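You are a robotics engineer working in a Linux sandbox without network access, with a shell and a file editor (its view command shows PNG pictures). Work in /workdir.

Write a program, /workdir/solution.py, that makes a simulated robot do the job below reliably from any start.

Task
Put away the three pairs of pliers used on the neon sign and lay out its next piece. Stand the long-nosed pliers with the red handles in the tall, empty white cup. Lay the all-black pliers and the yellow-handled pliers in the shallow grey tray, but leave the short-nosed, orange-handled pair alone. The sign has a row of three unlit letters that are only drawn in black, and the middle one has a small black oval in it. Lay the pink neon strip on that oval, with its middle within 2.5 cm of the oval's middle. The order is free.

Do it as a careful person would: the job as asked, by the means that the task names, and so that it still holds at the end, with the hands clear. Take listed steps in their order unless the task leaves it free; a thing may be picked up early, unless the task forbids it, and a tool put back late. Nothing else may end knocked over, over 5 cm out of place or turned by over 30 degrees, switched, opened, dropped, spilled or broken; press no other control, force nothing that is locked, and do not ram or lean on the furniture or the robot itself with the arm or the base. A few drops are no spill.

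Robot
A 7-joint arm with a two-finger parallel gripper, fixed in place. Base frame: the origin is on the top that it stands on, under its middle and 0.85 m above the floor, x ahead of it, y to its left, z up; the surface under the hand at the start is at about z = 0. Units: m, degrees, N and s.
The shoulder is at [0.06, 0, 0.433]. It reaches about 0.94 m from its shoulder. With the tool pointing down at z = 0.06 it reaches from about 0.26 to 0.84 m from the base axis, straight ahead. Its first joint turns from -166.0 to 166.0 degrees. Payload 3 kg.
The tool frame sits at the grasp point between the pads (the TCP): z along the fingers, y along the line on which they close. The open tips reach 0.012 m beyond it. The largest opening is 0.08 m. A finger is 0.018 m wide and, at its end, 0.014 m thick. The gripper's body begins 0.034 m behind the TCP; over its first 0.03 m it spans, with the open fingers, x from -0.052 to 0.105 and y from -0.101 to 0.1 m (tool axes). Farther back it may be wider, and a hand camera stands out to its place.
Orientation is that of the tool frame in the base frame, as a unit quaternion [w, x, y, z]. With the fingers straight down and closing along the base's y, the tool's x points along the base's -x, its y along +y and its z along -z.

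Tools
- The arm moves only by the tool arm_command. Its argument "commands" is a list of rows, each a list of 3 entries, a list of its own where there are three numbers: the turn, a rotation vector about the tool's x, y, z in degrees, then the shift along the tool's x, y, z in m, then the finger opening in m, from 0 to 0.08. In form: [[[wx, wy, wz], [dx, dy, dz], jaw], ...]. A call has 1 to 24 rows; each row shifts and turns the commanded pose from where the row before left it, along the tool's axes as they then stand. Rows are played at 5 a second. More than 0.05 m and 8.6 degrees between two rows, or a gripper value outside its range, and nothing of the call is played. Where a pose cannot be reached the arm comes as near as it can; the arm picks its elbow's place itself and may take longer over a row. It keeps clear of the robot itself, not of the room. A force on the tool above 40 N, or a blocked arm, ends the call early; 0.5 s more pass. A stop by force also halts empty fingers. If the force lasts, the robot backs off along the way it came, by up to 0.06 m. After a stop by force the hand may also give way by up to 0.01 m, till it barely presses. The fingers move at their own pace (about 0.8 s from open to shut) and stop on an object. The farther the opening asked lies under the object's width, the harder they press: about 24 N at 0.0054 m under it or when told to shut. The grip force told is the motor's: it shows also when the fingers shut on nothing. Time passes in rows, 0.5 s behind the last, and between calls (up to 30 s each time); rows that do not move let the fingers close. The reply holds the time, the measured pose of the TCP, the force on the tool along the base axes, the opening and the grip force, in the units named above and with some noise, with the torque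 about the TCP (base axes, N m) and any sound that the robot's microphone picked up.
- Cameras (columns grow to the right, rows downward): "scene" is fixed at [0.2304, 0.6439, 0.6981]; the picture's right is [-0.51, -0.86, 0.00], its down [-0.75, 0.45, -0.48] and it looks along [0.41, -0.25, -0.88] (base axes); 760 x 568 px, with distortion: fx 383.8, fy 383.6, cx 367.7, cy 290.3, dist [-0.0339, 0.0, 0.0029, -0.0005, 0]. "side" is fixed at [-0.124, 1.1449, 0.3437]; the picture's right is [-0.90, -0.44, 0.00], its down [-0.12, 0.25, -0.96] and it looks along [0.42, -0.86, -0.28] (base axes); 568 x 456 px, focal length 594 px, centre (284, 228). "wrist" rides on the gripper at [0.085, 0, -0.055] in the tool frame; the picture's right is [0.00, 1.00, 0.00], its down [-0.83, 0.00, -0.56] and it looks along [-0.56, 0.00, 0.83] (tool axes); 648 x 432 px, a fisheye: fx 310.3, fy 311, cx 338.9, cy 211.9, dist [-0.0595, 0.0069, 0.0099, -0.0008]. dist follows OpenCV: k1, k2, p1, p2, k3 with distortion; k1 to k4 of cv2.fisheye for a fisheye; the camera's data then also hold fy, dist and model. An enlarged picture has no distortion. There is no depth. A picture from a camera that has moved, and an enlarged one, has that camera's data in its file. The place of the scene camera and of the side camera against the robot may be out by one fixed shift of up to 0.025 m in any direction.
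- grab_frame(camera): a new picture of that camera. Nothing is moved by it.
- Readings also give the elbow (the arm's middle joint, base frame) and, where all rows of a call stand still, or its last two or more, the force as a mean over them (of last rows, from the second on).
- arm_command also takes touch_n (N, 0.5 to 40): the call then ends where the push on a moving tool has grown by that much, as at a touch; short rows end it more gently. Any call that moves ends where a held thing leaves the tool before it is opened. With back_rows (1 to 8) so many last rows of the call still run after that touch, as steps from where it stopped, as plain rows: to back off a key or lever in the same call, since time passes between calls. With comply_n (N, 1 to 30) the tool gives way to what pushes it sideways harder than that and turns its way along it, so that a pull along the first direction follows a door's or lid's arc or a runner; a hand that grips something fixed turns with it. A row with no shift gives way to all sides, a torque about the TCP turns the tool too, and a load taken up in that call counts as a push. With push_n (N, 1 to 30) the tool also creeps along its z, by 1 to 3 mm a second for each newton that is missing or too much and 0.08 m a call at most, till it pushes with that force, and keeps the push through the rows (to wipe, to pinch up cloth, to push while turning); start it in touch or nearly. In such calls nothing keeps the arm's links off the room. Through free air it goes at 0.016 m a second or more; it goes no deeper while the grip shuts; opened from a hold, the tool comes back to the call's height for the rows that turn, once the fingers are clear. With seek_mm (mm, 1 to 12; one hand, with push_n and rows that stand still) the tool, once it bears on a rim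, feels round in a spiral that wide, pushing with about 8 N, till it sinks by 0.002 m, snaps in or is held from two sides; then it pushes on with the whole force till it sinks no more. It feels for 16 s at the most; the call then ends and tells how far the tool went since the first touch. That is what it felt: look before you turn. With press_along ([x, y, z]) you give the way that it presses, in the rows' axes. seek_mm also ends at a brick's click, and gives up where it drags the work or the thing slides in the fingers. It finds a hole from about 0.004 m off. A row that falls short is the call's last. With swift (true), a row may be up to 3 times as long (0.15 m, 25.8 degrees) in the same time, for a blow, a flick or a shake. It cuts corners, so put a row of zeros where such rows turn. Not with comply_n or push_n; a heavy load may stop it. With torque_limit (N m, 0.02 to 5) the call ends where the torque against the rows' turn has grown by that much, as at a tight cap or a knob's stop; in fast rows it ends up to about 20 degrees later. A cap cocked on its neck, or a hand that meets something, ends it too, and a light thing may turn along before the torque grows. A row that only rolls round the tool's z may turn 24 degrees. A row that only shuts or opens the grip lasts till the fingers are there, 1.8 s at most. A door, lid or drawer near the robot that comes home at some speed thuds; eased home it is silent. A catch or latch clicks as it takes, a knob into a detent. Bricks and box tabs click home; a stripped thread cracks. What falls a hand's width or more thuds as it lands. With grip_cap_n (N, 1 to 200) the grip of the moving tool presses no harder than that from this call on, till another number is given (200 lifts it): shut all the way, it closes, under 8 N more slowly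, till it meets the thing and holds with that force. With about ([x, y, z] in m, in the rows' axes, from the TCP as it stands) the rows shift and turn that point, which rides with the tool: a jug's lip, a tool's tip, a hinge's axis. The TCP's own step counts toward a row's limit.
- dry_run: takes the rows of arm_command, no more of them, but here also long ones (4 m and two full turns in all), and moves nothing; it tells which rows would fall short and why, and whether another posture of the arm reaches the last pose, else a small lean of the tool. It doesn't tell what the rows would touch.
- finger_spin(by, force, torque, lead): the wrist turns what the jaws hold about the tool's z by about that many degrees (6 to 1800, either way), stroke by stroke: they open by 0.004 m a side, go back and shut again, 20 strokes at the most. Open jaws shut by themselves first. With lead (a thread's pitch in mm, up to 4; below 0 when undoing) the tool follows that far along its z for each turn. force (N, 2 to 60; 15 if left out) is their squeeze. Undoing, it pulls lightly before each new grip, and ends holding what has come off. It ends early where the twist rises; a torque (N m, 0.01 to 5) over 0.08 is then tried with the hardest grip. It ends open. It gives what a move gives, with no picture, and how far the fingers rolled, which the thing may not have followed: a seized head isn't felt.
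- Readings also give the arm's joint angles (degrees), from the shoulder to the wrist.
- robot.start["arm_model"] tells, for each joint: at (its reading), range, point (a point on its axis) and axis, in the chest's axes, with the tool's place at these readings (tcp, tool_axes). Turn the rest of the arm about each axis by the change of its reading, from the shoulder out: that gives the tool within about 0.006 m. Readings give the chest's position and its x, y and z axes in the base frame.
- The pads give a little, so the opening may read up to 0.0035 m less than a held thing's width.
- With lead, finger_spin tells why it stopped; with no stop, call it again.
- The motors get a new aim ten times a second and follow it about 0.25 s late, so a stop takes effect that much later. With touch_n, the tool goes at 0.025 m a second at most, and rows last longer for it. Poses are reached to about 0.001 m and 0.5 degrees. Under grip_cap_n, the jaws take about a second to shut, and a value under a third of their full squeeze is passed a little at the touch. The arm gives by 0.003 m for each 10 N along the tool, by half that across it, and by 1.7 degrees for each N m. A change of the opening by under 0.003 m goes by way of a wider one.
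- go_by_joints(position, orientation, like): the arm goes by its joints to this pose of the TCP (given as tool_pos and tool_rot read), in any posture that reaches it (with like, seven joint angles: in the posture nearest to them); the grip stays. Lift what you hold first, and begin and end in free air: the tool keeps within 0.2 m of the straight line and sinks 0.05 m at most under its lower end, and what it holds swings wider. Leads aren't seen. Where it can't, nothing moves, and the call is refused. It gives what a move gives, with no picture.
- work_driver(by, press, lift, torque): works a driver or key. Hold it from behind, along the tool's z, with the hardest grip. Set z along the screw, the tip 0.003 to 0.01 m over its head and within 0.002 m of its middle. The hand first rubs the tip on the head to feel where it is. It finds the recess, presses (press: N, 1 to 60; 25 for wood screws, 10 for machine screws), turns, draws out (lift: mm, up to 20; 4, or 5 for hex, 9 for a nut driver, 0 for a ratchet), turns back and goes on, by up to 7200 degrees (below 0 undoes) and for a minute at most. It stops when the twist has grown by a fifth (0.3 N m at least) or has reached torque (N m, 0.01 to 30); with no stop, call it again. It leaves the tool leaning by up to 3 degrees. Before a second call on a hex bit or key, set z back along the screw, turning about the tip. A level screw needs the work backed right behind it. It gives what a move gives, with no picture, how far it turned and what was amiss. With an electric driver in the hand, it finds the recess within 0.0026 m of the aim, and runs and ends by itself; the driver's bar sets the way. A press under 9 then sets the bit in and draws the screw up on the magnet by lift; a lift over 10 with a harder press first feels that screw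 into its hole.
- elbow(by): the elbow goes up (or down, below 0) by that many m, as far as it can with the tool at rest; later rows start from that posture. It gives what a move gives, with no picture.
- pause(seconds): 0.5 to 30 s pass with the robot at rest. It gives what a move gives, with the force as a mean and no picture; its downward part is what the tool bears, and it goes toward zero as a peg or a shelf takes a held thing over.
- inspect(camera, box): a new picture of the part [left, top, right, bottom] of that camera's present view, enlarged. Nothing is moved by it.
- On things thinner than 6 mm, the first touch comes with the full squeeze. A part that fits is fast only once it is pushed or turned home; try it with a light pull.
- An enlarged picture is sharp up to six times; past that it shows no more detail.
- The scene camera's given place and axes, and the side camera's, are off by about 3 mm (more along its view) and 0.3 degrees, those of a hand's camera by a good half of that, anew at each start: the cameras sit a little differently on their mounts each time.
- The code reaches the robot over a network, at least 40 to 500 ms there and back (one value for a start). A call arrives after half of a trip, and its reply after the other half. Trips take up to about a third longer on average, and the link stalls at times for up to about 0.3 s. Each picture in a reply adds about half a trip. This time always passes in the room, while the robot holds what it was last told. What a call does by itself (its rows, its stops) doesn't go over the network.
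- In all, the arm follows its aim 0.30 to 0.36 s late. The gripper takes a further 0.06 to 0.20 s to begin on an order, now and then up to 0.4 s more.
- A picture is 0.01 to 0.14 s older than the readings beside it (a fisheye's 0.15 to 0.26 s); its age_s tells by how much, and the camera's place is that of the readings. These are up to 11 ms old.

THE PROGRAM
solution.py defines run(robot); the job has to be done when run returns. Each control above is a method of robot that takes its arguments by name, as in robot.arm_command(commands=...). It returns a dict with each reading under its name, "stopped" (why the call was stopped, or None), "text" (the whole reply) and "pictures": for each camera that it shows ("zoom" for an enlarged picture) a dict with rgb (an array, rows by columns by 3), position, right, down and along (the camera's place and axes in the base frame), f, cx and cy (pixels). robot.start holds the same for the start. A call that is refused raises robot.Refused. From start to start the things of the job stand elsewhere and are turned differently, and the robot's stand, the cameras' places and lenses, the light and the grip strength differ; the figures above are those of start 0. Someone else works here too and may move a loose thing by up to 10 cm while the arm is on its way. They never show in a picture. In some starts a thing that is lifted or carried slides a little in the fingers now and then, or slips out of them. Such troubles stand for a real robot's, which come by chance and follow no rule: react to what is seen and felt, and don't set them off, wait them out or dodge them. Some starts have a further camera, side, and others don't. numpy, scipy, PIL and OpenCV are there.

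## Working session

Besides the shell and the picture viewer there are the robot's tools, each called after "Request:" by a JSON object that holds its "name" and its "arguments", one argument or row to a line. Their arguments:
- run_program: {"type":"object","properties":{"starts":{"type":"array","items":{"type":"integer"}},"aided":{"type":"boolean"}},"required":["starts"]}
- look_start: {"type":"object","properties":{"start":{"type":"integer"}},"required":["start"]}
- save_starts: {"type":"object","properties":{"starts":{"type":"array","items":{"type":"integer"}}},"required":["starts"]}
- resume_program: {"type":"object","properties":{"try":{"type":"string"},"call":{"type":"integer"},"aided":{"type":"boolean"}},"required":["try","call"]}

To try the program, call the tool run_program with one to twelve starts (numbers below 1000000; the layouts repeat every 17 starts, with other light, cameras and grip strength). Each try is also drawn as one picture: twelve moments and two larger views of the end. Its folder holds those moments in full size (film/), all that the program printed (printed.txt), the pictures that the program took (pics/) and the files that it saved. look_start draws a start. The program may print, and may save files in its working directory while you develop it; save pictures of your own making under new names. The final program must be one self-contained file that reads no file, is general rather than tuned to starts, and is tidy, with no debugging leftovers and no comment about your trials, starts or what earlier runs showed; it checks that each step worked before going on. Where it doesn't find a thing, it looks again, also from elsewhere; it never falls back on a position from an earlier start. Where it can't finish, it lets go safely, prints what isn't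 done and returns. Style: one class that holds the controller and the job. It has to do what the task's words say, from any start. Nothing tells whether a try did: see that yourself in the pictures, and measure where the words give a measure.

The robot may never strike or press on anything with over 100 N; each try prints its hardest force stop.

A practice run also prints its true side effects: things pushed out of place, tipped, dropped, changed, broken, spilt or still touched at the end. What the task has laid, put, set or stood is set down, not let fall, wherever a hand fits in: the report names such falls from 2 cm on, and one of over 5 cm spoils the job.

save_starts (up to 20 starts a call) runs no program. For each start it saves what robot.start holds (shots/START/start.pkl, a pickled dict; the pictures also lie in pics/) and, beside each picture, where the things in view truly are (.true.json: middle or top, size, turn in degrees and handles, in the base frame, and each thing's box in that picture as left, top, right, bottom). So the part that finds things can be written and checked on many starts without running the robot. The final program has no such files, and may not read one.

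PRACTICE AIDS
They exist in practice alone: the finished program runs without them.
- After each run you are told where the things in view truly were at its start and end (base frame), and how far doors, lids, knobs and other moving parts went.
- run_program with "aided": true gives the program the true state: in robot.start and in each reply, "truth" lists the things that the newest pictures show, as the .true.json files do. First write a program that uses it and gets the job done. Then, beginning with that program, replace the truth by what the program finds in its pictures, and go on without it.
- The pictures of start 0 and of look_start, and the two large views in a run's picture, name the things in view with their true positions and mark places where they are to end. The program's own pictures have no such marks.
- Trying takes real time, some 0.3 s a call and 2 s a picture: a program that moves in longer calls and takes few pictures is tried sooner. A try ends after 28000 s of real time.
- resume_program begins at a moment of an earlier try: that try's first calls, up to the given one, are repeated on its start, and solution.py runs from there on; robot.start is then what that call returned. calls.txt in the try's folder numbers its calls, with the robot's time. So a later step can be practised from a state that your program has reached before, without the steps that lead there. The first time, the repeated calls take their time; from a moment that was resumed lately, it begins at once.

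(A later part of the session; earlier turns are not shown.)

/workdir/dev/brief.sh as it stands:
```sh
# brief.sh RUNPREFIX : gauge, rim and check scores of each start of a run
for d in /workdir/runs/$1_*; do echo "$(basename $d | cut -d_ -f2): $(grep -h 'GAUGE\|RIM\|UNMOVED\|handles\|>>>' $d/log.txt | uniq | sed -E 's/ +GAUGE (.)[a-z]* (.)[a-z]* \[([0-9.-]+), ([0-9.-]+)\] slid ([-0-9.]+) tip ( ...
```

Request:
{"name": "run_program", "arguments": {
  "starts": [6,22,28,35,40,46],
  "aided": true
}}

```text
start 6: the program ran to its end; ended at 578 s after 249 calls; force stops 0; side effects: none; picture: runs/015_start6/film.png
truly, at the start (base frame, m): long nose pliers middle [0.45, 0.006, 0.009], turned -104.0 degrees; white pen cup top [0.069, 0.532, 0.004], turned 145.0 degrees; black side pliers middle [0.528, -0.007, 0.009], turned 87.0 degrees; tray for cut strokes top [0.412, 0.65, 0.003], turned 90.0 degrees; yellow and black pliers middle [0.578, -0.079, 0.009], turned 113.0 degrees; pink neon piece middle [0.397, 0.328, 0.01], turned 90.0 degrees; upper letter outline top [0.485, 0.193, 0.004], turned 90.0 degrees; soldering iron middle [0.398, -0.223, 0.107], turned -54.0 degrees; moving handle of the black side pliers middle [0.51, -0.006, 0.009], turned to 0.0 degrees (shut 0.0, open 32.0); moving handle of the long nose pliers middle [0.471, 0.022, 0.009], turned to 0.0 degrees (shut 0.0, open 32.0); moving handle of the yellow and black pliers middle [0.563, -0.092, 0.009], turned to -0.0 degrees (shut 0.0, open 32.0); glue bottle middle [0.65, 0.0, 0.044], turned 110.0 degrees; temperature dial middle [0.436, -0.279, 0.066], turned to 180.0 degrees (shut 0.0, open 270.0); shorter bendable neon piece middle [0.654, -0.128, 0.01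], turned -10.0 degrees; soldering station switch middle [0.454, -0.268, 0.037], turned to 12.0 degrees (shut -12.0, open 12.0); segment middle [0.664, -0.129, 0.01], turned to -0.0 degrees (shut -60.0, open 60.0)
truly, at the end (base frame, m): long nose pliers middle [0.065, 0.523, 0.082], turned -7.0 degrees; white pen cup top [0.073, 0.531, 0.004], turned 144.0 degrees; black side pliers middle [0.437, 0.63, 0.009], turned 29.0 degrees; tray for cut strokes top [0.412, 0.65, 0.003], turned 90.0 degrees; yellow and black pliers middle [0.372, 0.69, 0.009], turned 37.0 degrees; pink neon piece middle [0.497, 0.173, 0.01], turned 34.0 degrees; upper letter outline top [0.485, 0.193, 0.004], turned 90.0 degrees; moving handle of the long nose pliers middle [0.058, 0.542, 0.101], turned to 2.3 degrees (shut 0.0, open 32.0); marker pen middle [0.23, 0.8, 0.009], turned 170.0 degrees
truly, parts that move: moving handle of the black side pliers turns from 0 (shut) to 32 (open) degrees: 0 at the start, 0 to 0 on the way, 0 at the end; moving handle of the long nose pliers turns from 0 (shut) to 32 (open) degrees: 0 at the start, 0 to 5.7 on the way, 2.3 at the end; moving handle of the yellow and black pliers turns from 0 (shut) to 32 (open) degrees: -0 at the start, -0 to -0 on the way, -0 at the end; temperature dial turns from 0 (shut) to 270 (open) degrees: 180 at the start, 180 to 180 on the way, 180 at the end; soldering station switch turns from -12 (shut) to 12 (open) degrees: 12 at the start, 12 to 12 on the way, 12 at the end; segment turns from -60 (shut) to 60 (open) degrees: -0 at the start, -0 to -0 on the way, -0 at the end; segment turns from -60 (shut) to 60 (open) degrees: 0 at the start, 0 to 0 on the way, 0 at the end; segment turns from -60 (shut) to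 60 (open) degrees: 0 at the start, 0 to 0 on the way, 0 at the end
red pliers into the cup: the fingers did not get round it
red pliers into the cup: it slipped out of the fingers
pink strip onto the oval: it slipped out of the fingers
All done.

start 22: the program ran to its end; ended at 362 s after 159 calls; force stops 0; side effects: none; picture: runs/015_start22/film.png
truly, at the start (base frame, m): long nose pliers middle [0.322, -0.314, 0.009], turned -149.0 degrees; white pen cup top [0.348, 0.387, 0.004], turned 135.0 degrees; black side pliers middle [0.368, -0.379, 0.009], turned 42.0 degrees; tray for cut strokes top [0.751, 0.168, 0.003], turned 45.0 degrees; yellow and black pliers middle [0.353, -0.465, 0.009], turned 68.0 degrees; pink neon piece middle [0.512, -0.049, 0.01], turned 45.0 degrees; upper letter outline top [0.479, -0.207, 0.004], turned 45.0 degrees; soldering iron middle [0.124, -0.439, 0.107], turned -99.0 degrees; moving handle of the yellow and black pliers middle [0.333, -0.463, 0.009], turned to -0.0 degrees (shut 0.0, open 32.0); temperature dial middle [0.111, -0.506, 0.066], turned to 180.0 degrees (shut 0.0, open 270.0); soldering station switch middle [0.132, -0.511, 0.037], turned to 12.0 degrees (shut -12.0, open 12.0); moving handle of the black side pliers middle [0.356, -0.365, 0.009], turned to 0.0 degrees (shut 0.0, open 32.0); shorter bendable neon piece middle [0.371, -0.553, 0.01], turned -55.0 degrees; segment middle [0.377, -0.561, 0.01], turned to -0.0 degrees (shut -60.0, open 60.0); moving handle of the long nose pliers middle [0.348, -0.317, 0.009], turned to 0.0 degrees (shut 0.0, open 32.0); segment middle [0.382, -0.568, 0.01], turned to -0.0 degrees (shut -60.0, open 60.0)
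truly, at the end (base frame, m): long nose pliers middle [0.339, 0.385, 0.082], turned -59.0 degrees; white pen cup top [0.349, 0.383, 0.004], turned 134.0 degrees; black side pliers middle [0.752, 0.132, 0.009], turned -17.0 degrees; tray for cut strokes top [0.751, 0.168, 0.003], turned 45.0 degrees; yellow and black pliers middle [0.726, 0.222, 0.009], turned 17.0 degrees; pink neon piece middle [0.468, -0.233, 0.01], turned -12.0 degrees; upper letter outline top [0.479, -0.207, 0.004], turned 45.0 degrees; moving handle of the long nose pliers middle [0.347, 0.402, 0.1], turned to -0.0 degrees (shut 0.0, open 32.0)
truly, parts that move: moving handle of the yellow and black pliers turns from 0 (shut) to 32 (open) degrees: -0 at the start, -0 to -0 on the way, -0 at the end; temperature dial turns from 0 (shut) to 270 (open) degrees: 180 at the start, 180 to 180 on the way, 180 at the end; soldering station switch turns from -12 (shut) to 12 (open) degrees: 12 at the start, 12 to 12 on the way, 12 at the end; moving handle of the black side pliers turns from 0 (shut) to 32 (open) degrees: 0 at the start, 0 to 0 on the way, 0 at the end; segment turns from -60 (shut) to 60 (open) degrees: -0 at the start, -0 to -0 on the way, -0 at the end; moving handle of the long nose pliers turns from 0 (shut) to 32 (open) degrees: 0 at the start, 0 to 0 on the way, -0 at the end; segment turns from -60 (shut) to 60 (open) degrees: -0 at the start, -0 to -0 on the way, -0 at the end; segment turns from -60 (shut) to 60 (open) degrees: 0 at the start, 0 to 0 on the way, 0 at the end
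All done.

start 28: the program ran to its end; ended at 392 s after 181 calls; force stops 0; side effects: none; picture: runs/015_start28/film.png
truly, at the start (base frame, m): long nose pliers middle [0.45, 0.106, 0.009], turned -104.0 degrees; white pen cup top [0.159, 0.692, 0.004], turned 98.0 degrees; black side pliers middle [0.528, 0.093, 0.009], turned 87.0 degrees; tray for cut strokes top [0.412, 0.75, 0.003], turned 90.0 degrees; yellow and black pliers middle [0.578, 0.021, 0.009], turned 113.0 degrees; pink neon piece middle [0.397, 0.428, 0.01], turned 90.0 degrees; upper letter outline top [0.485, 0.293, 0.004], turned 90.0 degrees; moving handle of the long nose pliers middle [0.47, 0.122, 0.009], turned to 0.0 degrees (shut 0.0, open 32.0); moving handle of the black side pliers middle [0.51, 0.094, 0.009], turned to 0.0 degrees (shut 0.0, open 32.0); neon sign middle [0.622, 0.276, 0.008], turned 90.0 degrees; longer bendable neon piece middle [0.666, 0.232, 0.01], turned 84.0 degrees; segment middle [0.669, 0.265, 0.01], turned to 0.0 degrees (shut -60.0, open 60.0); glue bottle middle [0.65, 0.1, 0.044], turned 110.0 degrees; moving handle of the yellow and black pliers middle [0.563, 0.008, 0.009], turned to -0.0 degrees (shut 0.0, open 32.0); soldering iron middle [0.398, -0.123, 0.107], turned -54.0 degrees; shorter bendable neon piece middle [0.654, -0.028, 0.01], turned -10.0 degrees
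truly, at the end (base frame, m): long nose pliers middle [0.153, 0.691, 0.082], turned -22.0 degrees; white pen cup top [0.161, 0.692, 0.004], turned 98.0 degrees; black side pliers middle [0.341, 0.747, 0.009], turned -122.0 degrees; tray for cut strokes top [0.412, 0.75, 0.003], turned 90.0 degrees; yellow and black pliers middle [0.409, 0.715, 0.009], turned -149.0 degrees; pink neon piece middle [0.49, 0.271, 0.01], turned 32.0 degrees; upper letter outline top [0.485, 0.293, 0.004], turned 90.0 degrees; moving handle of the long nose pliers middle [0.151, 0.709, 0.101], turned to -0.0 degrees (shut 0.0, open 32.0); moving handle of the black side pliers middle [0.357, 0.738, 0.009], turned to 0.0 degrees (shut 0.0, open 32.0); marker pen middle [0.23, 0.9, 0.009], turned 170.0 degrees; moving handle of the yellow and black pliers middle [0.424, 0.701, 0.009], turned to -0.0 degrees (shut 0.0, open 32.0)
truly, parts that move: moving handle of the long nose pliers turns from 0 (shut) to 32 (open) degrees: 0 at the start, 0 to 0 on the way, -0 at the end; moving handle of the black side pliers turns from 0 (shut) to 32 (open) degrees: 0 at the start, 0 to 0 on the way, 0 at the end; segment turns from -60 (shut) to 60 (open) degrees: 0 at the start, 0 to 0 on the way, 0 at the end; moving handle of the yellow and black pliers turns from 0 (shut) to 32 (open) degrees: -0 at the start, -0 to -0 on the way, -0 at the end; segment turns from -60 (shut) to 60 (open) degrees: 0 at the start, 0 to 0 on the way, 0 at the end; segment turns from -60 (shut) to 60 (open) degrees: 0 at the start, 0 to 0 on the way, 0 at the end; segment turns from -60 (shut) to 60 (open) degrees: 0 at the start, 0 to 0 on the way, 0 at the end; segment turns from -60 (shut) to 60 (open) degrees: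 -0 at the start, -0 to -0 on the way, -0 at the end
red pliers into the cup: the fingers did not get round it
All done.

start 35: the program ran to its end; ended at 517 s after 245 calls; force stops 0; side effects: none; picture: runs/015_start35/film.png
truly, at the start (base frame, m): long nose pliers middle [0.45, 0.056, 0.009], turned -104.0 degrees; white pen cup top [0.123, 0.628, 0.004], turned 19.0 degrees; black side pliers middle [0.528, 0.043, 0.009], turned 87.0 degrees; tray for cut strokes top [0.412, 0.7, 0.003], turned 90.0 degrees; yellow and black pliers middle [0.578, -0.029, 0.009], turned 113.0 degrees; pink neon piece middle [0.397, 0.378, 0.01], turned 90.0 degrees; upper letter outline top [0.485, 0.243, 0.004], turned 90.0 degrees; moving handle of the long nose pliers middle [0.471, 0.072, 0.009], turned to 0.0 degrees (shut 0.0, open 32.0); moving handle of the black side pliers middle [0.51, 0.044, 0.009], turned to 0.0 degrees (shut 0.0, open 32.0); neon sign middle [0.622, 0.226, 0.008], turned 90.0 degrees; glue bottle middle [0.65, 0.05, 0.044], turned 110.0 degrees; longer bendable neon piece middle [0.666, 0.182, 0.01], turned 84.0 degrees; segment middle [0.667, 0.195, 0.01], turned to 0.0 degrees (shut -60.0, open 60.0); segment middle [0.668, 0.205, 0.01], turned to 0.0 degrees (shut -60.0, open 60.0); segment middle [0.669, 0.215, 0.01], turned to 0.0 degrees (shut -60.0, open 60.0); moving handle of the yellow and black pliers middle [0.563, -0.042, 0.009], turned to -0.0 degrees (shut 0.0, open 32.0)
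truly, at the end (base frame, m): long nose pliers middle [0.118, 0.637, 0.082], turned 1.0 degrees; white pen cup top [0.124, 0.628, 0.004], turned 19.0 degrees; black side pliers middle [0.429, 0.682, 0.009], turned -151.0 degrees; tray for cut strokes top [0.412, 0.7, 0.003], turned 90.0 degrees; yellow and black pliers middle [0.351, 0.702, 0.009], turned 64.0 degrees; pink neon piece middle [0.495, 0.224, 0.01], turned 34.0 degrees; upper letter outline top [0.485, 0.243, 0.004], turned 90.0 degrees; moving handle of the long nose pliers middle [0.108, 0.621, 0.1], turned to -0.0 degrees (shut 0.0, open 32.0); moving handle of the yellow and black pliers middle [0.331, 0.705, 0.009], turned to -0.0 degrees (shut 0.0, open 32.0); marker pen middle [0.23, 0.85, 0.009], turned 170.0 degrees
truly, parts that move: moving handle of the long nose pliers turns from 0 (shut) to 32 (open) degrees: 0 at the start, 0 to 0 on the way, -0 at the end; moving handle of the black side pliers turns from 0 (shut) to 32 (open) degrees: 0 at the start, 0 to 0 on the way, 0 at the end; segment turns from -60 (shut) to 60 (open) degrees: 0 at the start, 0 to 0 on the way, 0 at the end; segment turns from -60 (shut) to 60 (open) degrees: 0 at the start, 0 to 0 on the way, 0 at the end; segment turns from -60 (shut) to 60 (open) degrees: 0 at the start, 0 to 0 on the way, 0 at the end; moving handle of the yellow and black pliers turns from 0 (shut) to 32 (open) degrees: -0 at the start, -0 to -0 on the way, -0 at the end; segment turns from -60 (shut) to 60 (open) degrees: -0 at the start, -0 to -0 on the way, -0 at the end; tester switch turns from -12 (shut) to 12 (open) degrees: -12 at the start, -12 to -12 on the way, -12 at the end
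red pliers into the cup: it slipped out of the fingers
red pliers into the cup: it slipped out of the fingers
red pliers into the cup: it slipped out of the fingers
pink strip onto the oval: it slipped out of the fingers
All done.

start 40: the program ran to its end; ended at 377 s after 194 calls; force stops 0; side effects: none; picture: runs/015_start40/film.png
truly, at the start (base frame, m): long nose pliers middle [0.45, 0.006, 0.009], turned -104.0 degrees; white pen cup top [0.069, 0.532, 0.004], turned 145.0 degrees; black side pliers middle [0.528, -0.007, 0.009], turned 87.0 degrees; tray for cut strokes top [0.413, 0.65, 0.003], turned 90.0 degrees; yellow and black pliers middle [0.578, -0.079, 0.009], turned 113.0 degrees; pink neon piece middle [0.397, 0.328, 0.01], turned 90.0 degrees; upper letter outline top [0.485, 0.192, 0.004], turned 90.0 degrees; length of soft neon flex middle [0.186, 0.239, 0.005]; moving handle of the long nose pliers middle [0.471, 0.022, 0.009], turned to 0.0 degrees (shut 0.0, open 32.0); neon sign middle [0.622, 0.176, 0.008], turned 90.0 degrees; segment middle [0.669, 0.164, 0.01], turned to 0.0 degrees (shut -60.0, open 60.0); longer bendable neon piece middle [0.666, 0.132, 0.01], turned 84.0 degrees; moving handle of the black side pliers middle [0.51, -0.006, 0.009], turned to 0.0 degrees (shut 0.0, open 32.0)
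truly, at the end (base frame, m): long nose pliers middle [0.063, 0.527, 0.082], turned -17.0 degrees; white pen cup top [0.072, 0.531, 0.004], turned 145.0 degrees; black side pliers middle [0.44, 0.626, 0.009], turned 28.0 degrees; tray for cut strokes top [0.413, 0.65, 0.003], turned 90.0 degrees; yellow and black pliers middle [0.356, 0.681, 0.009], turned -148.0 degrees; pink neon piece middle [0.502, 0.171, 0.01], turned 35.0 degrees; upper letter outline top [0.485, 0.192, 0.004], turned 90.0 degrees; moving handle of the long nose pliers middle [0.058, 0.545, 0.101], turned to -0.0 degrees (shut 0.0, open 32.0); marker pen middle [0.23, 0.8, 0.009], turned 170.0 degrees
truly, parts that move: moving handle of the long nose pliers turns from 0 (shut) to 32 (open) degrees: 0 at the start, 0 to 0 on the way, -0 at the end; segment turns from -60 (shut) to 60 (open) degrees: 0 at the start, 0 to 0 on the way, 0 at the end; moving handle of the black side pliers turns from 0 (shut) to 32 (open) degrees: 0 at the start, 0 to 0 on the way, 0 at the end; moving handle of the yellow and black pliers turns from 0 (shut) to 32 (open) degrees: -0 at the start, -0 to -0 on the way, -0 at the end; segment turns from -60 (shut) to 60 (open) degrees: 0 at the start, 0 to 0 on the way, 0 at the end; segment turns from -60 (shut) to 60 (open) degrees: 0 at the start, 0 to 0 on the way, 0 at the end; segment turns from -60 (shut) to 60 (open) degrees: 0 at the start, 0 to 0 on the way, 0 at the end; segment turns from -60 (shut) to 60 (open) degrees: -0 at the start, -0 to -0 on the way, -0 at the end
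yellow pliers into the tray: the fingers did not get round it
yellow pliers into the tray: the fingers did not get round it
All done.

start 46: the program ran to its end; ended at 327 s after 159 calls; force stops 0; side effects: none; picture: runs/015_start46/film.png
truly, at the start (base frame, m): long nose pliers middle [0.45, 0.006, 0.009], turned -104.0 degrees; white pen cup top [0.03, 0.577, 0.004], turned 178.0 degrees; black side pliers middle [0.528, -0.007, 0.009], turned 87.0 degrees; tray for cut strokes top [0.412, 0.65, 0.003], turned 90.0 degrees; yellow and black pliers middle [0.578, -0.079, 0.009], turned 113.0 degrees; pink neon piece middle [0.397, 0.328, 0.01], turned 90.0 degrees; upper letter outline top [0.485, 0.193, 0.004], turned 90.0 degrees; moving handle of the long nose pliers middle [0.471, 0.022, 0.009], turned to 0.0 degrees (shut 0.0, open 32.0); moving handle of the black side pliers middle [0.51, -0.006, 0.009], turned to 0.0 degrees (shut 0.0, open 32.0); neon sign middle [0.622, 0.176, 0.008], turned 90.0 degrees; longer bendable neon piece middle [0.666, 0.132, 0.01], turned 84.0 degrees; segment middle [0.667, 0.145, 0.01], turned to 0.0 degrees (shut -60.0, open 60.0); segment middle [0.668, 0.155, 0.01], turned to 0.0 degrees (shut -60.0, open 60.0); segment middle [0.669, 0.165, 0.01], turned to 0.0 degrees (shut -60.0, open 60.0); glue bottle middle [0.65, 0.0, 0.044], turned 110.0 degrees; moving handle of the yellow and black pliers middle [0.563, -0.092, 0.009], turned to -0.0 degrees (shut 0.0, open 32.0)
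truly, at the end (base frame, m): long nose pliers middle [0.024, 0.568, 0.082], turned 0.0 degrees; white pen cup top [0.031, 0.577, 0.004], turned 178.0 degrees; black side pliers middle [0.441, 0.626, 0.009], turned 29.0 degrees; tray for cut strokes top [0.412, 0.65, 0.003], turned 90.0 degrees; yellow and black pliers middle [0.354, 0.671, 0.009], turned 65.0 degrees; pink neon piece middle [0.49, 0.166, 0.01], turned 32.0 degrees; upper letter outline top [0.485, 0.193, 0.004], turned 90.0 degrees; moving handle of the long nose pliers middle [0.014, 0.583, 0.1], turned to -0.0 degrees (shut 0.0, open 32.0); marker pen middle [0.23, 0.8, 0.009], turned 170.0 degrees
truly, parts that move: moving handle of the long nose pliers turns from 0 (shut) to 32 (open) degrees: 0 at the start, 0 to 0 on the way, -0 at the end; moving handle of the black side pliers turns from 0 (shut) to 32 (open) degrees: 0 at the start, 0 to 0 on the way, 0 at the end; segment turns from -60 (shut) to 60 (open) degrees: 0 at the start, 0 to 0 on the way, 0 at the end; segment turns from -60 (shut) to 60 (open) degrees: 0 at the start, 0 to 0 on the way, 0 at the end; segment turns from -60 (shut) to 60 (open) degrees: 0 at the start, 0 to 0 on the way, 0 at the end; moving handle of the yellow and black pliers turns from 0 (shut) to 32 (open) degrees: -0 at the start, -0 to -0 on the way, -0 at the end; segment turns from -60 (shut) to 60 (open) degrees: -0 at the start, -0 to -0 on the way, -0 at the end; segment turns from -60 (shut) to 60 (open) degrees: -0 at the start, -0 to -0 on the way, -0 at the end
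All done.
```

```bash
cd /workdir; sh dev/brief.sh 015
```

```text
start22: bg:.69,.69,1,0 UtT.43 bh:.76,.78,-6,0 yg:.6,.61,3,0 UtT.45 yh:.63,.63,3,0 h0 rg:.9,.9,-2,0 rh:.92,.92,-0,0 R.74 h.111 pg:.8,.85,7,0 UlT.6 ph:.77,.84,2,0 h.116 >>> All done. 
start28: bg:.65,.66,2,0 UtT.39 bh:.74,.74,-3,0 yg:.6,.6,3,0 UtT.54 yh:.6,.59,4,0 h0 [r round] h0 rg:.92,.93,-1,0 rh:.91,.91,-0,0 R.74 h.175 pg:.92,.93,-1,0 UlT.64 ph:.89,.91,1,0 h.186 >>> All done. 
start35: bg:.6,.64,-2,0 UtT.58 bh:.68,.73,5,0 yg:.6,.6,4,0 UtT.61 yh:.6,.65,1,0 h0 rg:.92,.93,-0,0 [r slipped] h0 rg:.92,.92,-1,0 [r slipped] h0 rg:.93,.93,-2,0 [r slipped] h0 rg:.92,.92,-3,0 rh:.88,.89,-2,0 R.64 h.106 pg:.81,.84,7,0 [p slipped] pg:.8,.86,5,0 UlT.63 ph:.8,.84,7,0 h.109 >>> All done. 
start40: bg:.68,.73,5,0 UtT.42 bh:.7,.76,0,0 [y round] yg:.6,.62,4,0 UtT.67 yh:.63,.64,4,0 h0 rg:.84,.89,-6,0 rh:.87,.91,-4,0 R.72 h.109 pg:.65,.76,9,-5 UlT.64 ph:.75,.79,8,0 h.114 >>> All done. 
start46: bg:.66,.66,2,0 UtT.41 bh:.61,.72,1,1 yg:.33,.56,-0,-5 UtT.45 yh:.42,.58,3,-6 h0 rg:.68,.85,-0,-6 rh:.8,.85,-2,0 R.75 h.128 pg:.88,.88,0,0 UlT.5 ph:.92,.92,-0,0 h.127 >>> All done. 
start6: bg:.64,.67,-1,0 UtT.48 bh:.77,.81,0,0 yg:.59,.61,8,0 UtT.69 yh:.33,.53,11,-5 h0 [r round] h0 rg:.92,.92,0,0 [r slipped] h0 rg:.83,.87,-6,0 h0 rg:.92,.92,-1,0 rh:.83,.89,-6,0 R.71 h.109 pg:.8,.8,7,0 [p slipped] pg:.79,.85,7,0 UlT.56 ph:.78,.84,7,0 h.117 >>> All done. 
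```

```bash
cd /workdir; cp dev/main.py dev/main_015.py; sh dev/story.sh 015_start40 48 100 | cut -c1-110 | head -28; echo ======; sh dev/story.sh 015_start6 50 175 | grep -v "see cup\|DONE" | cut -c1-110 | head -48
```

```text
#50 see yellow:0.79@0.560,-0.051,109,g0 red:0.95@0.450,-0.018,258,g1
GRASP yellow [-0.037,0.0,0.0,0.0,0.0496,0.0597,0.017,0.0]
#55 see yellow:0.68@0.561,-0.052,111,g0
GRASP yellow [-0.037,0.0,0.0,0.0,0.0496,0.0596,0.017,0.0]
#58 touch [0.5751,-0.0866,0.0271]
>>> yellow pliers into the tray: the fingers did not get round it
#67 see yellow:0.78@0.560,-0.051,110,g0 red:0.95@0.450,-0.018,258,g1
GRASP yellow [-0.043,0.0,0.0,0.0,0.0502,0.0622,0.017,0.0]
#72 see yellow:0.66@0.565,-0.055,109,g1
GRASP yellow [-0.043,0.0,0.0,0.0,0.0502,0.0608,0.017,0.0]
#75 touch [0.5802,-0.0952,0.0269]
>>> yellow pliers into the tray: the fingers did not get round it
#85 see yellow:0.79@0.559,-0.051,110,g0 red:0.95@0.449,-0.018,258,g1
GRASP yellow [-0.027,0.0,180.0,0.0,0.0475,0.0576,0.017,0.0]
#90 see yellow:0.72@0.561,-0.047,108,g0
GRASP yellow [-0.027,0.0,180.0,0.0,0.0475,0.0575,0.017,0.0]
#93 touch [0.5707,-0.0732,0.0163]
    T yellow [0.578,-0.08,0.009,110.0,0.0]
GAUGE yellow grip [0.6,0.62] slid 4.0 tip 0.0 sunk 0.0
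======
#50 see yellow:0.76@0.557,-0.051,114,g0 red:0.96@0.453,-0.017,258,g0
GRASP yellow [-0.032,0.0,0.0,0.0,0.0489,0.0589,0.017,0.0]
#55 see yellow:0.69@0.559,-0.049,111,g0
GRASP yellow [-0.037,0.0,0.0,0.0,0.0496,0.0596,0.017,0.0]
#58 touch [0.5714,-0.0823,0.0163]
GAUGE yellow grip [0.59,0.61] slid 8.0 tip 0.0 sunk 0.0
UNMOVED tray True 0.69
GAUGE yellow held [0.33,0.53] slid 11.0 tip -5.0 sunk 2.0
#69 touch [0.3761,0.6984,0.0193]
    T yellow [0.372,0.69,0.009,38.0,0.0]
#78 see tray:0.85@0.413,0.652,-0,g0 yellow:0.76@0.395,0.717,36,g0
#86 see red:0.95@0.452,-0.017,258,g0
GRASP red [-0.087,0.0,180.0,25.0,0.0455,0.0555,0.017,0.0]
#91 see red:0.95@0.452,-0.017,258,g1
GRASP red [-0.087,0.0,180.0,25.0,0.0455,0.0564,0.017,0.0]
#94 touch [0.47,0.0688,0.029]
>>> red pliers into the cup: the fingers did not get round it
    T red [0.517,-0.015,0.009,-88.0,0.0]
#107 see red:0.93@0.525,-0.036,274,g0
GRASP red [-0.087,0.0,180.0,25.0,0.0455,0.0562,0.017,0.0]
#112 see red:0.95@0.525,-0.036,274,g0
GRASP red [-0.087,0.0,180.0,25.0,0.0455,0.0555,0.017,0.0]
#115 touch [0.5203,0.0501,0.019]
    T red [0.519,-0.016,0.009,-87.0,0.0]
GAUGE red grip [0.92,0.92] slid 0.0 tip 0.0 sunk 0.0
#121 arm t=298.3 [0.2082, 0.3878, 0.3072] w 0.0 g25.7 stopped in row 20: the held thing left the tool F[-0.2, 
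>>> red pliers into the cup: it slipped out of the fingers
    T red [0.25,0.185,0.017,-8.0,2.0]
#129 see red:0.84@0.276,0.187,350,g5 pink:0.91@0.397,0.330,89,g0
GRASP red [0.008,0.0,0.0,25.0,0.014,0.024,0.017,0.0]
#135 see red:0.95@0.271,0.190,351,g7
GRASP red [-0.038,0.0,0.0,25.0,0.0367,0.0527,0.017,0.0]
#138 touch [0.2343,0.197,0.015]
    T red [0.251,0.187,0.017,-10.0,2.0]
GAUGE red grip [0.83,0.87] slid -6.0 tip 0.0 sunk 0.0
#145 touch [0.4613,0.0184,0.0982]
    T red [0.459,0.01,0.009,-101.0,0.0]
#157 see red:0.94@0.463,-0.012,262,g0
GRASP red [-0.087,0.0,180.0,25.0,0.0455,0.0555,0.017,0.0]
#162 see red:0.95@0.463,-0.012,261,g1
GRASP red [-0.087,0.0,180.0,25.0,0.0455,0.0565,0.017,0.0]
#165 touch [0.4755,0.0743,0.0191]
GAUGE red grip [0.92,0.92] slid -1.0 tip 0.0 sunk 0.0
GAUGE red held [0.83,0.89] slid -6.0 tip 0.0 sunk 0.0
```

```bash
cd /workdir && cat dev/build.sh && wc -l dev/main.py && sed -n 1,330p dev/main.py
```

```text
cd /workdir
if [ "$1" = dbg ]; then (cat dev/main.py; echo "FAKE, FORCE = ${2:-0}, ${3:-0}"; cat dev/dbg.py) > solution.py; else cp dev/main.py solution.py; fi
python3 -c "import ast;ast.parse(open('solution.py').read())"
925 dev/main.py
"""Puts three pairs of pliers away and lays the pink neon strip on the sign's drawn oval.

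Things are found by matching their outlines in pictures of the hand camera. A pose is
(x, y, yaw, gape, upturned): the place and turn of a thing's own frame, how far pliers stand
open, and whether they show their black underside.
"""
from collections import namedtuple
from contextlib import suppress
from itertools import compress, product

import cv2
import numpy as np
from scipy.spatial import cKDTree
from scipy.spatial.transform import Rotation

MM = 0.001
UP = np.array([0.0, 0.0, 1.0])

# What goes where, in an order that frees the room beside each next pair of pliers.
GOALS = {"black": "tray", "yellow": "tray", "red": "cup", "pink": "letter"}
STEPS = {"black": "black pliers into the tray", "yellow": "yellow pliers into the tray",
         "red": "red pliers into the cup", "pink": "pink strip onto the oval"}

# Shapes in mm. Pliers have their origin at the pivot and x toward the nose, the letter at its oval.
HANDLES = {"black": [(-24, 8.5), (-50, 13.7), (-77, 18.4), (-97, 19.8), (-117, 18.6), (-131, 15.7)],
           "yellow": [(-23, 15), (-40, 19), (-58, 19.9), (-76, 18.8), (-88, 16.5)],
           "red": [(-25, 7.5), (-43, 12), (-65, 16.5), (-85, 17.3), (-102, 16)]}
TAILS = {"black": (-152, 12), "yellow": (-93, 16), "red": (-106, 15.5)}
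HEADS = {"black": (20, 26), "yellow": (22, 26), "red": (14, 64)}  # width, length
SHANKS = {"black": [(-22, 8), (-12, 5)], "yellow": [(-15, 12), (-5, 6)]}
JAW, COLLAR = [(27, 0.5), (23, 5), (15, 9.5), (3, 10)], [(-21, 7.5), (-19, 19)]
STRIP = [(-50, 3), (-25, -0.6), (0, -2), (25, -0.6), (50, 3)]
LETTER = [(5, [(-52, 57), (94, 53)]), (7, [(-80, -78), (30, -81), (63, -81)]),
          (5, [(-52, 57), (-65, 31), (-78, -7), (-87, -37), (-87, -57), (-81, -78)]),
          (5, [(94, 51), (80, 20), (69, -12), (64, -47), (63, -79)]),
          (3, [(4, 16), (8, 11), (8, 2), (4, -10), (-3, -15), (-8, -11), (-8, 1), (-3, 11), (4, 16)])]
TRAY_RIM, TRAY_FLOOR = (129, 99), (122, 92)  # half sizes
CUP_RADIUS, CUP_HEIGHT, FLOOR_HEIGHT = 0.0472, 0.136, 0.004

HUES = {"red": 15, "yellow": 75, "pink": -24}  # degrees in the plane of log colour ratios
SURE = {"black": 0.72, "yellow": 0.6, "red": 0.74, "pink": 0.55, "letter": 0.6, "tray": 0.62, "cup": 0.5}

# Where along a thing it may be gripped (mm, best first), and the hand's pitches for that.
STATIONS = {"black": (-50, -42, -58, -34, -68, -80, -92), "yellow": (-37, -43, -32, -52, -62, -27),
            "red": (-87, -82, -92), "pink": (0, -12, 12, -24, 24, -36, 36)}
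PITCHES = {"black": (0, 20, -15), "yellow": (0, 20, 30, -15), "red": (25, 12, 0, -15), "pink": (0, 20)}
# Makeshifts for pliers that lie badly: the station, and the side of the one handle to grip or 0 for all.
MAKESHIFTS = {"black": [(8, 0), (-92, 1), (-92, -1), (-105, 1), (-105, -1)], "yellow": [(10, 0), (-58, 1), (-58, -1)],
              "red": [(-38, 0), (-52, 0), (-66, 0), (8, 0), (-80, 1), (-80, -1)], "pink": []}

CAMERA, CAMERA_PITCH = np.array([0.085, 0.0, -0.055]), 34.3
VIEW = [129, 2, 549, 422]
SHOULDER = np.array([0.06, 0.0, 0.0])
HOVER, SWING_HEIGHT, EASY_REACH, BASE_ROOM = 0.11, 0.235, 0.765, 0.38
CLEARANCE = ([0.21, 0.3], [0.195, 0.093])  # free height needed, by distance from the cup
LOOK_HEIGHTS = {"tray": 0.38, "cup": 0.42}
SWEEPS = ([(0.57, -45), (0.57, 0), (0.57, 45), (0.57, 90)],  # radius and azimuth of the places looked at
          [(0.7, 105), (0.7, 65), (0.42, 25), (0.7, -20), (0.5, -75)])
PLIERS_LEAN, CUP_SETBACK = 83, 0.016
ROUNDS, TRIES = 3, 8

Layer = namedtuple("Layer", "cue points normals weights")
Release = namedtuple("Release", "merit place axes height")
Grasp = namedtuple("Grasp", "station offset flip pitch width jaw height upturned", defaults=[0.017, False])


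def heading(angle):
    angle = np.radians(angle)
    return np.stack([np.cos(angle), np.sin(angle), np.zeros_like(angle)], -1)


def azimuth(place):
    return np.degrees(np.arctan2(place[..., 1], place[..., 0] - SHOULDER[0]))


def wrapped(angle):
    return (angle + 180) % 360 - 180


def turn(axis, angle):
    matrices = Rotation.from_euler(axis, np.reshape(angle, (-1, 1)), degrees=True).as_matrix()
    return matrices.reshape(np.shape(angle) + (3, 3))


def downward(yaw, pitch):
    """Tool axes with the camera looking toward yaw; a positive pitch raises the camera's side."""
    return turn("z", yaw) @ np.diag([-1.0, 1.0, -1.0]) @ turn("y", pitch)


def ground(poses):
    return np.asarray(poses)[..., :3] * [1, 1, 0]


def laid(points, poses):
    """Points (N, 3) of a thing's own frame in the base frame, at one pose or at many."""
    return points @ np.swapaxes(turn("z", poses[..., 2]), -1, -2) + ground(poses)[..., None, :]


def along(line, step=3.0):
    """Evenly spaced points of a line given in mm, and the normals to its left."""
    line = np.array(line, float)
    run = np.r_[0, np.cumsum(np.linalg.norm(np.diff(line, axis=0), axis=1))]
    at = np.linspace(0, run[-1], int(run[-1] / step) + 2)
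    points = np.stack([np.interp(at, run, line[:, 0]), np.interp(at, run, line[:, 1]), 0 * at], 1) * MM
    left = np.cross(UP, np.gradient(points, axis=0))
    return points, left / np.linalg.norm(left, axis=1, keepdims=True)


def stroke(width, line, step=3.0, ends=True):
    """Rows of point and inward normal round a stroke given in mm."""
    points, left = along(line, step)
    rows = [np.c_[points + side * left * width / 2 * MM, -side * left] for side in (1, -1)]
    rows += [np.r_[points[k], side * np.cross(left[k], UP)] for k, side in ((0, 1), (-1, -1)) * 2 if ends]
    return np.vstack(rows)


def rectangle(x, y):
    """Rows of point and inward normal along a rectangle's sides, without its corners."""
    sides = ([(10 - x, -y), (x - 10, -y)], [(x, 10 - y), (x, y - 10)])
    half = np.vstack([np.hstack(along(side, 6)) for side in sides])
    return np.vstack([half, -half])


def ring(radius):
    out = heading(np.arange(0, 360, 5.0))
    return np.c_[radius * out, -out]


def mirrored(rows):
    return np.vstack([rows, rows * [1, -1, 1, 1, -1, 1]])


def opened(vectors, points, gapes):
    """Vectors at these points of shut pliers, once the handles stand open by one gape or by many."""
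    angles = np.multiply.outer(np.radians(gapes) / -2, np.sign(points[:, 1]) * (points[:, 0] < 0))[..., None]
    return vectors + np.sin(angles) * np.cross(UP, vectors) + (np.cos(angles) - 1) * ground(vectors)


class SignBench:
    """The arm's controller, its sight and the job."""

    def __init__(self, robot):
        self.robot, self.reading = robot, robot.start
        self.jaw = 0.08
        self.poses, self.homes = {}, {}
        self.leads = {name: [] for name in SURE}
        self.misses = {name: [] for name in GOALS}
        self.tubes = np.empty((0, 3))
        self.held = self.grasp = None
        model, chest = robot.start["arm_model"], np.array(robot.start["chest position"])
        self.joint_zero, self.joint_range = np.radians(model["at"]), np.radians(model["range"])
        self.joint_points, self.joint_axes = np.array(model["point"]) + chest, np.array(model["axis"])
        self.joint_axes /= np.linalg.norm(self.joint_axes, axis=1, keepdims=True)
        self.zero_place, self.zero_axes = np.array(model["tcp"]) + chest, np.array(model["tool_axes"]).T

    # ---------------------------------------------------------------- kinematics

    def forward(self, joints):
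        """Tool places, tool axes and Jacobians for rows of joint angles."""
        spin, shift = np.tile(np.eye(3), (len(joints), 1, 1)), np.zeros((len(joints), 3))
        axes, points = [], []
        for axis, point, angle in zip(self.joint_axes, self.joint_points, (joints - self.joint_zero).T):
            axes.append(spin @ axis)
            points.append(spin @ point + shift)
            spin = spin @ Rotation.from_rotvec(np.outer(angle, axis)).as_matrix()
            shift = points[-1] - spin @ point
        places, axes, points = spin @ self.zero_place + shift, np.stack(axes, 1), np.stack(points, 1)
        jacobians = np.concatenate([np.cross(axes, places[:, None] - points), axes], 2)
        return places, spin @ self.zero_axes, jacobians.transpose(0, 2, 1)

    def inverse(self, places, axes):
        """Elbow-up joint angles for rows of tool poses, and which of the poses they reach."""
        joints = np.tile(np.radians([0, 25, 0, 110, 0, 45, 0]), (len(places), 1))
        low, high = (self.joint_range + [0.05, -0.05]).T
        roll = azimuth(places) - np.degrees(np.arctan2(-axes[:, 0, 1], axes[:, 1, 1]))
        middle = np.degrees(self.joint_range[6].mean())
        joints[:, 0], joints[:, 6] = np.radians([azimuth(places), wrapped(roll - middle) + middle])
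        scale = np.array([1, 1, 1, 0.3, 0.3, 0.3])
        for k in range(60):
            joints = np.clip(joints, low, high)
            at, spin, jacobian = self.forward(joints)
            error = np.c_[places - at, Rotation.from_matrix(axes @ spin.transpose(0, 2, 1)).as_rotvec()] * scale
            jacobian *= scale[:, None]
            upright = -0.3 * (k < 40) * joints * np.eye(7)[2]
            wanted = error[..., None] - jacobian @ upright[..., None]
            damped = jacobian @ jacobian.transpose(0, 2, 1) + 4e-4 * np.eye(6)
            step = upright + (jacobian.transpose(0, 2, 1) @ np.linalg.solve(damped, wanted))[..., 0]
            joints = joints + step / np.maximum(1, np.abs(step).max(axis=1, keepdims=True) / 0.3)
        return np.clip(joints, low, high), (np.linalg.norm(error, axis=1) < MM) & (np.abs(joints[:, 2]) < 0.5)

    def reachable(self, places, axes, *heights):
        """Whether the arm reaches over these places at all of these heights, with a little to spare."""
        places = ground(places) + 0.005 * heading(azimuth(places))
        return np.all([self.inverse(places + np.multiply.outer(height, UP), axes)[1] for height in heights], axis=0)

    def clear_of_cup(self, places, axes):
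        """Whether the hand can come down to these poses without meeting the cup."""
        if "cup" not in self.poses:
            return np.ones(len(places), bool)
        wall = np.vstack([ring(CUP_RADIUS)[::4, :3] + z * UP for z in (0.05, 0.1, CUP_HEIGHT)])
        x, y, _ = np.moveaxis((laid(wall, self.poses["cup"]) - places[:, None]) @ axes, -1, 0)
        return ~((x > -0.07) & (x < 0.135) & (np.abs(y) < 0.11)).any(axis=1)

    # ---------------------------------------------------------------- motion

    @property
    def place(self):
        return np.array(self.reading["tool_pos"])

    @property
    def axes(self):
        return Rotation.from_quat(np.roll(self.reading["tool_rot"], -1)).as_matrix()

    def take(self, reading):
        """Keeps a reply, and gives up the step if the held thing is gone."""
        before, self.reading = self.place, reading
        if self.held and reading["width"] < 0.003:
            name, self.held = self.held, None
            back = ground(before - self.place)
            self.leads[name] = [self.place + back * min(0.5, 0.08 / (np.linalg.norm(back) + MM)), self.poses.pop(name)]
            raise RuntimeError("it slipped out of the fingers")

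    def follow(self, path, step=0.04, touch=None):
        """Moves in straight lines through poses; tells whether it got to the end without a stop."""
        rows = []
        for (start, before), (end, after) in zip([(self.place, self.axes)] + path, path):
            twist = Rotation.from_matrix(before.T @ after).as_rotvec()
            count = int(max(np.linalg.norm(end - start) / step, np.degrees(np.linalg.norm(twist)) / 8)) + 1
            for k in range(count):
                shift = (end - start) / count @ before @ Rotation.from_rotvec(twist * k / count).as_matrix()
                rows.append([np.degrees(twist / count).tolist(), shift.tolist(), self.jaw])
        guard = {"touch_n": touch} if touch else {}
        for k in range(0, len(rows), 24):
            self.take(self.robot.arm_command(commands=rows[k:k + 24], **guard))
            if self.reading["stopped"]:
                return False
        return True

    def slide(self, place, axes=None, step=0.04, touch=None):
        return self.follow([(place, self.axes if axes is None else axes)], step, touch)

    def set_jaw(self, width):
        self.jaw = float(width)
        self.take(self.robot.arm_command(commands=[[[0, 0, 0], [0, 0, 0], self.jaw]] * 3))

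    def rise(self, height):
        if self.place[2] < height - 0.005:
            self.slide(ground(self.place) + height * UP, step=0.02 if self.held else 0.04)

    def clearance(self, places):
        """The height above which nothing stands near these places."""
        cup = ground(self.poses["cup"]) if "cup" in self.poses else ground(places)
        return np.interp(np.linalg.norm(ground(places) - cup, axis=1), *CLEARANCE)

    def posture(self, place, axes):
        joints, reached = self.inverse(place[None], axes[None])
        if not reached[0]:
            raise RuntimeError("a pose is out of reach")
        return joints[0]

    def sweep_to(self, place, axes, count):
        """The tool's places and axes while all joints turn evenly to a pose."""
        return self.forward(np.linspace(np.radians(self.reading["joint angles"]), self.posture(place, axes), count))[:2]

    def swing(self, place, axes):
        """Takes the empty hand over everything by the joints, whose path may sag, and feels its way down to a pose."""
        path, _ = self.sweep_to(place, axes, 15)
        sag = min(path[0, 2], path[-1, 2]) - path[:, 2].min()
        height = SWING_HEIGHT + sag + min(0.06, 0.15 * np.linalg.norm(ground(place - self.place)))
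        self.rise(height)
        above = ground(place) + max(height, place[2]) * UP
        self.take(self.robot.go_by_joints(position=above.tolist(), like=np.degrees(self.posture(above, axes)).tolist(),
                                          orientation=np.roll(Rotation.from_matrix(axes).as_quat(), 1).tolist()))
        return not self.reading["stopped"] and (above[2] == place[2] or self.slide(place, axes, 0.005, touch=5))

    def carry(self, place, axes):
        """Takes the held thing to a pose by the shortest way, no higher than it must go."""
        roll = abs(np.degrees(self.posture(place, axes)[6]) - self.reading["joint angles"][6])
        count = int(max(np.linalg.norm(ground(place - self.place)) / 0.036, roll / 7)) + 2
        turns = self.sweep_to(place, axes, count)[1]
        places = np.linspace(ground(self.place), ground(place), count)
        radii = np.linalg.norm(places, axis=1, keepdims=True)
        places *= np.maximum(1, min(BASE_ROOM, *radii[[0, -1], 0]) / radii)
        grasp = self.grasp
        load = (self.body(self.held, 0) - [grasp.station, grasp.offset, grasp.height]) @ downward(grasp.flip, grasp.pitch)
        heights = self.clearance(places) - (load @ turns[:, 2].T).min(axis=0)
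        places[:, 2] = np.maximum(heights, min(self.place[2], place[2]))
        return self.follow([*zip(places, turns), (place, axes)])

    def travel(self, place, axes):
        arrived = self.carry(place, axes) if self.held else self.swing(place, axes)
        if not arrived or np.linalg.norm(self.place - place) > 0.01:
            raise RuntimeError("the arm was stopped on its way")

    def lower(self, place, axes, height, force):
        """Feels its way down over a place, slowly near the height where it should touch; gives the height reached."""
        for level, step in ((height + 0.018, 0.005), (0.007, 0.0015)):
            if not self.slide(place + level * UP, axes, step, touch=force):
                self.slide(self.place + MM * UP)
                break
        return self.place[2]

    # ---------------------------------------------------------------- shapes

    @staticmethod
    def layers(name, upturned=False):
        """A thing's visible edges, grouped by the cue that shows them; the first group leads the search."""
        def layer(cue, height, *parts):
            rows = np.vstack([part for part, _ in parts])
            weights = np.concatenate([np.full(len(part), weight) for part, weight in parts])
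            return Layer(cue, rows[:, :3] + height * UP, rows[:, 3:], weights)

        if name in HANDLES:
            sleeves = layer(name, 0.0115, (mirrored(stroke(7.5, np.add(HANDLES[name], (0, 1.4)))), 1))
            if upturned:
                sleeves = layer("dark", 0.009, (mirrored(stroke(10, HANDLES[name])), 1))
            if name == "red":
                return [sleeves]
            steel = mirrored(np.vstack([stroke(5.5, SHANKS[name], ends=False), np.hstack(along(JAW, 2))]))
            if name == "yellow":
                return [sleeves, layer("dark", 0.012, (mirrored(stroke(5.5, COLLAR)), 1.5)), layer("lines", 0.012, (steel, 1))]
            return [layer("dark", 0.011, (mirrored(stroke(9.5, HANDLES[name][:-1], ends=False)), 1), (steel, 1))]
        if name == "pink":
            return [layer(name, 0.011, (stroke(7, STRIP), 1))]
        if name == "letter":
            return [layer("dark", FLOOR_HEIGHT, *[(stroke(width, line, 5), 1) for width, line in LETTER])]
        if name == "tray":
            inner, outer = rectangle(*np.subtract(TRAY_RIM, 1.8)), rectangle(*np.add(TRAY_RIM, 1.8))
            return [layer("lines", 0.017, (rectangle(*TRAY_RIM), 1)),
                    layer("light", 0.018, (inner * [1, 1, 1, -1, -1, -1], 0.08), (outer, 0.08))]
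```

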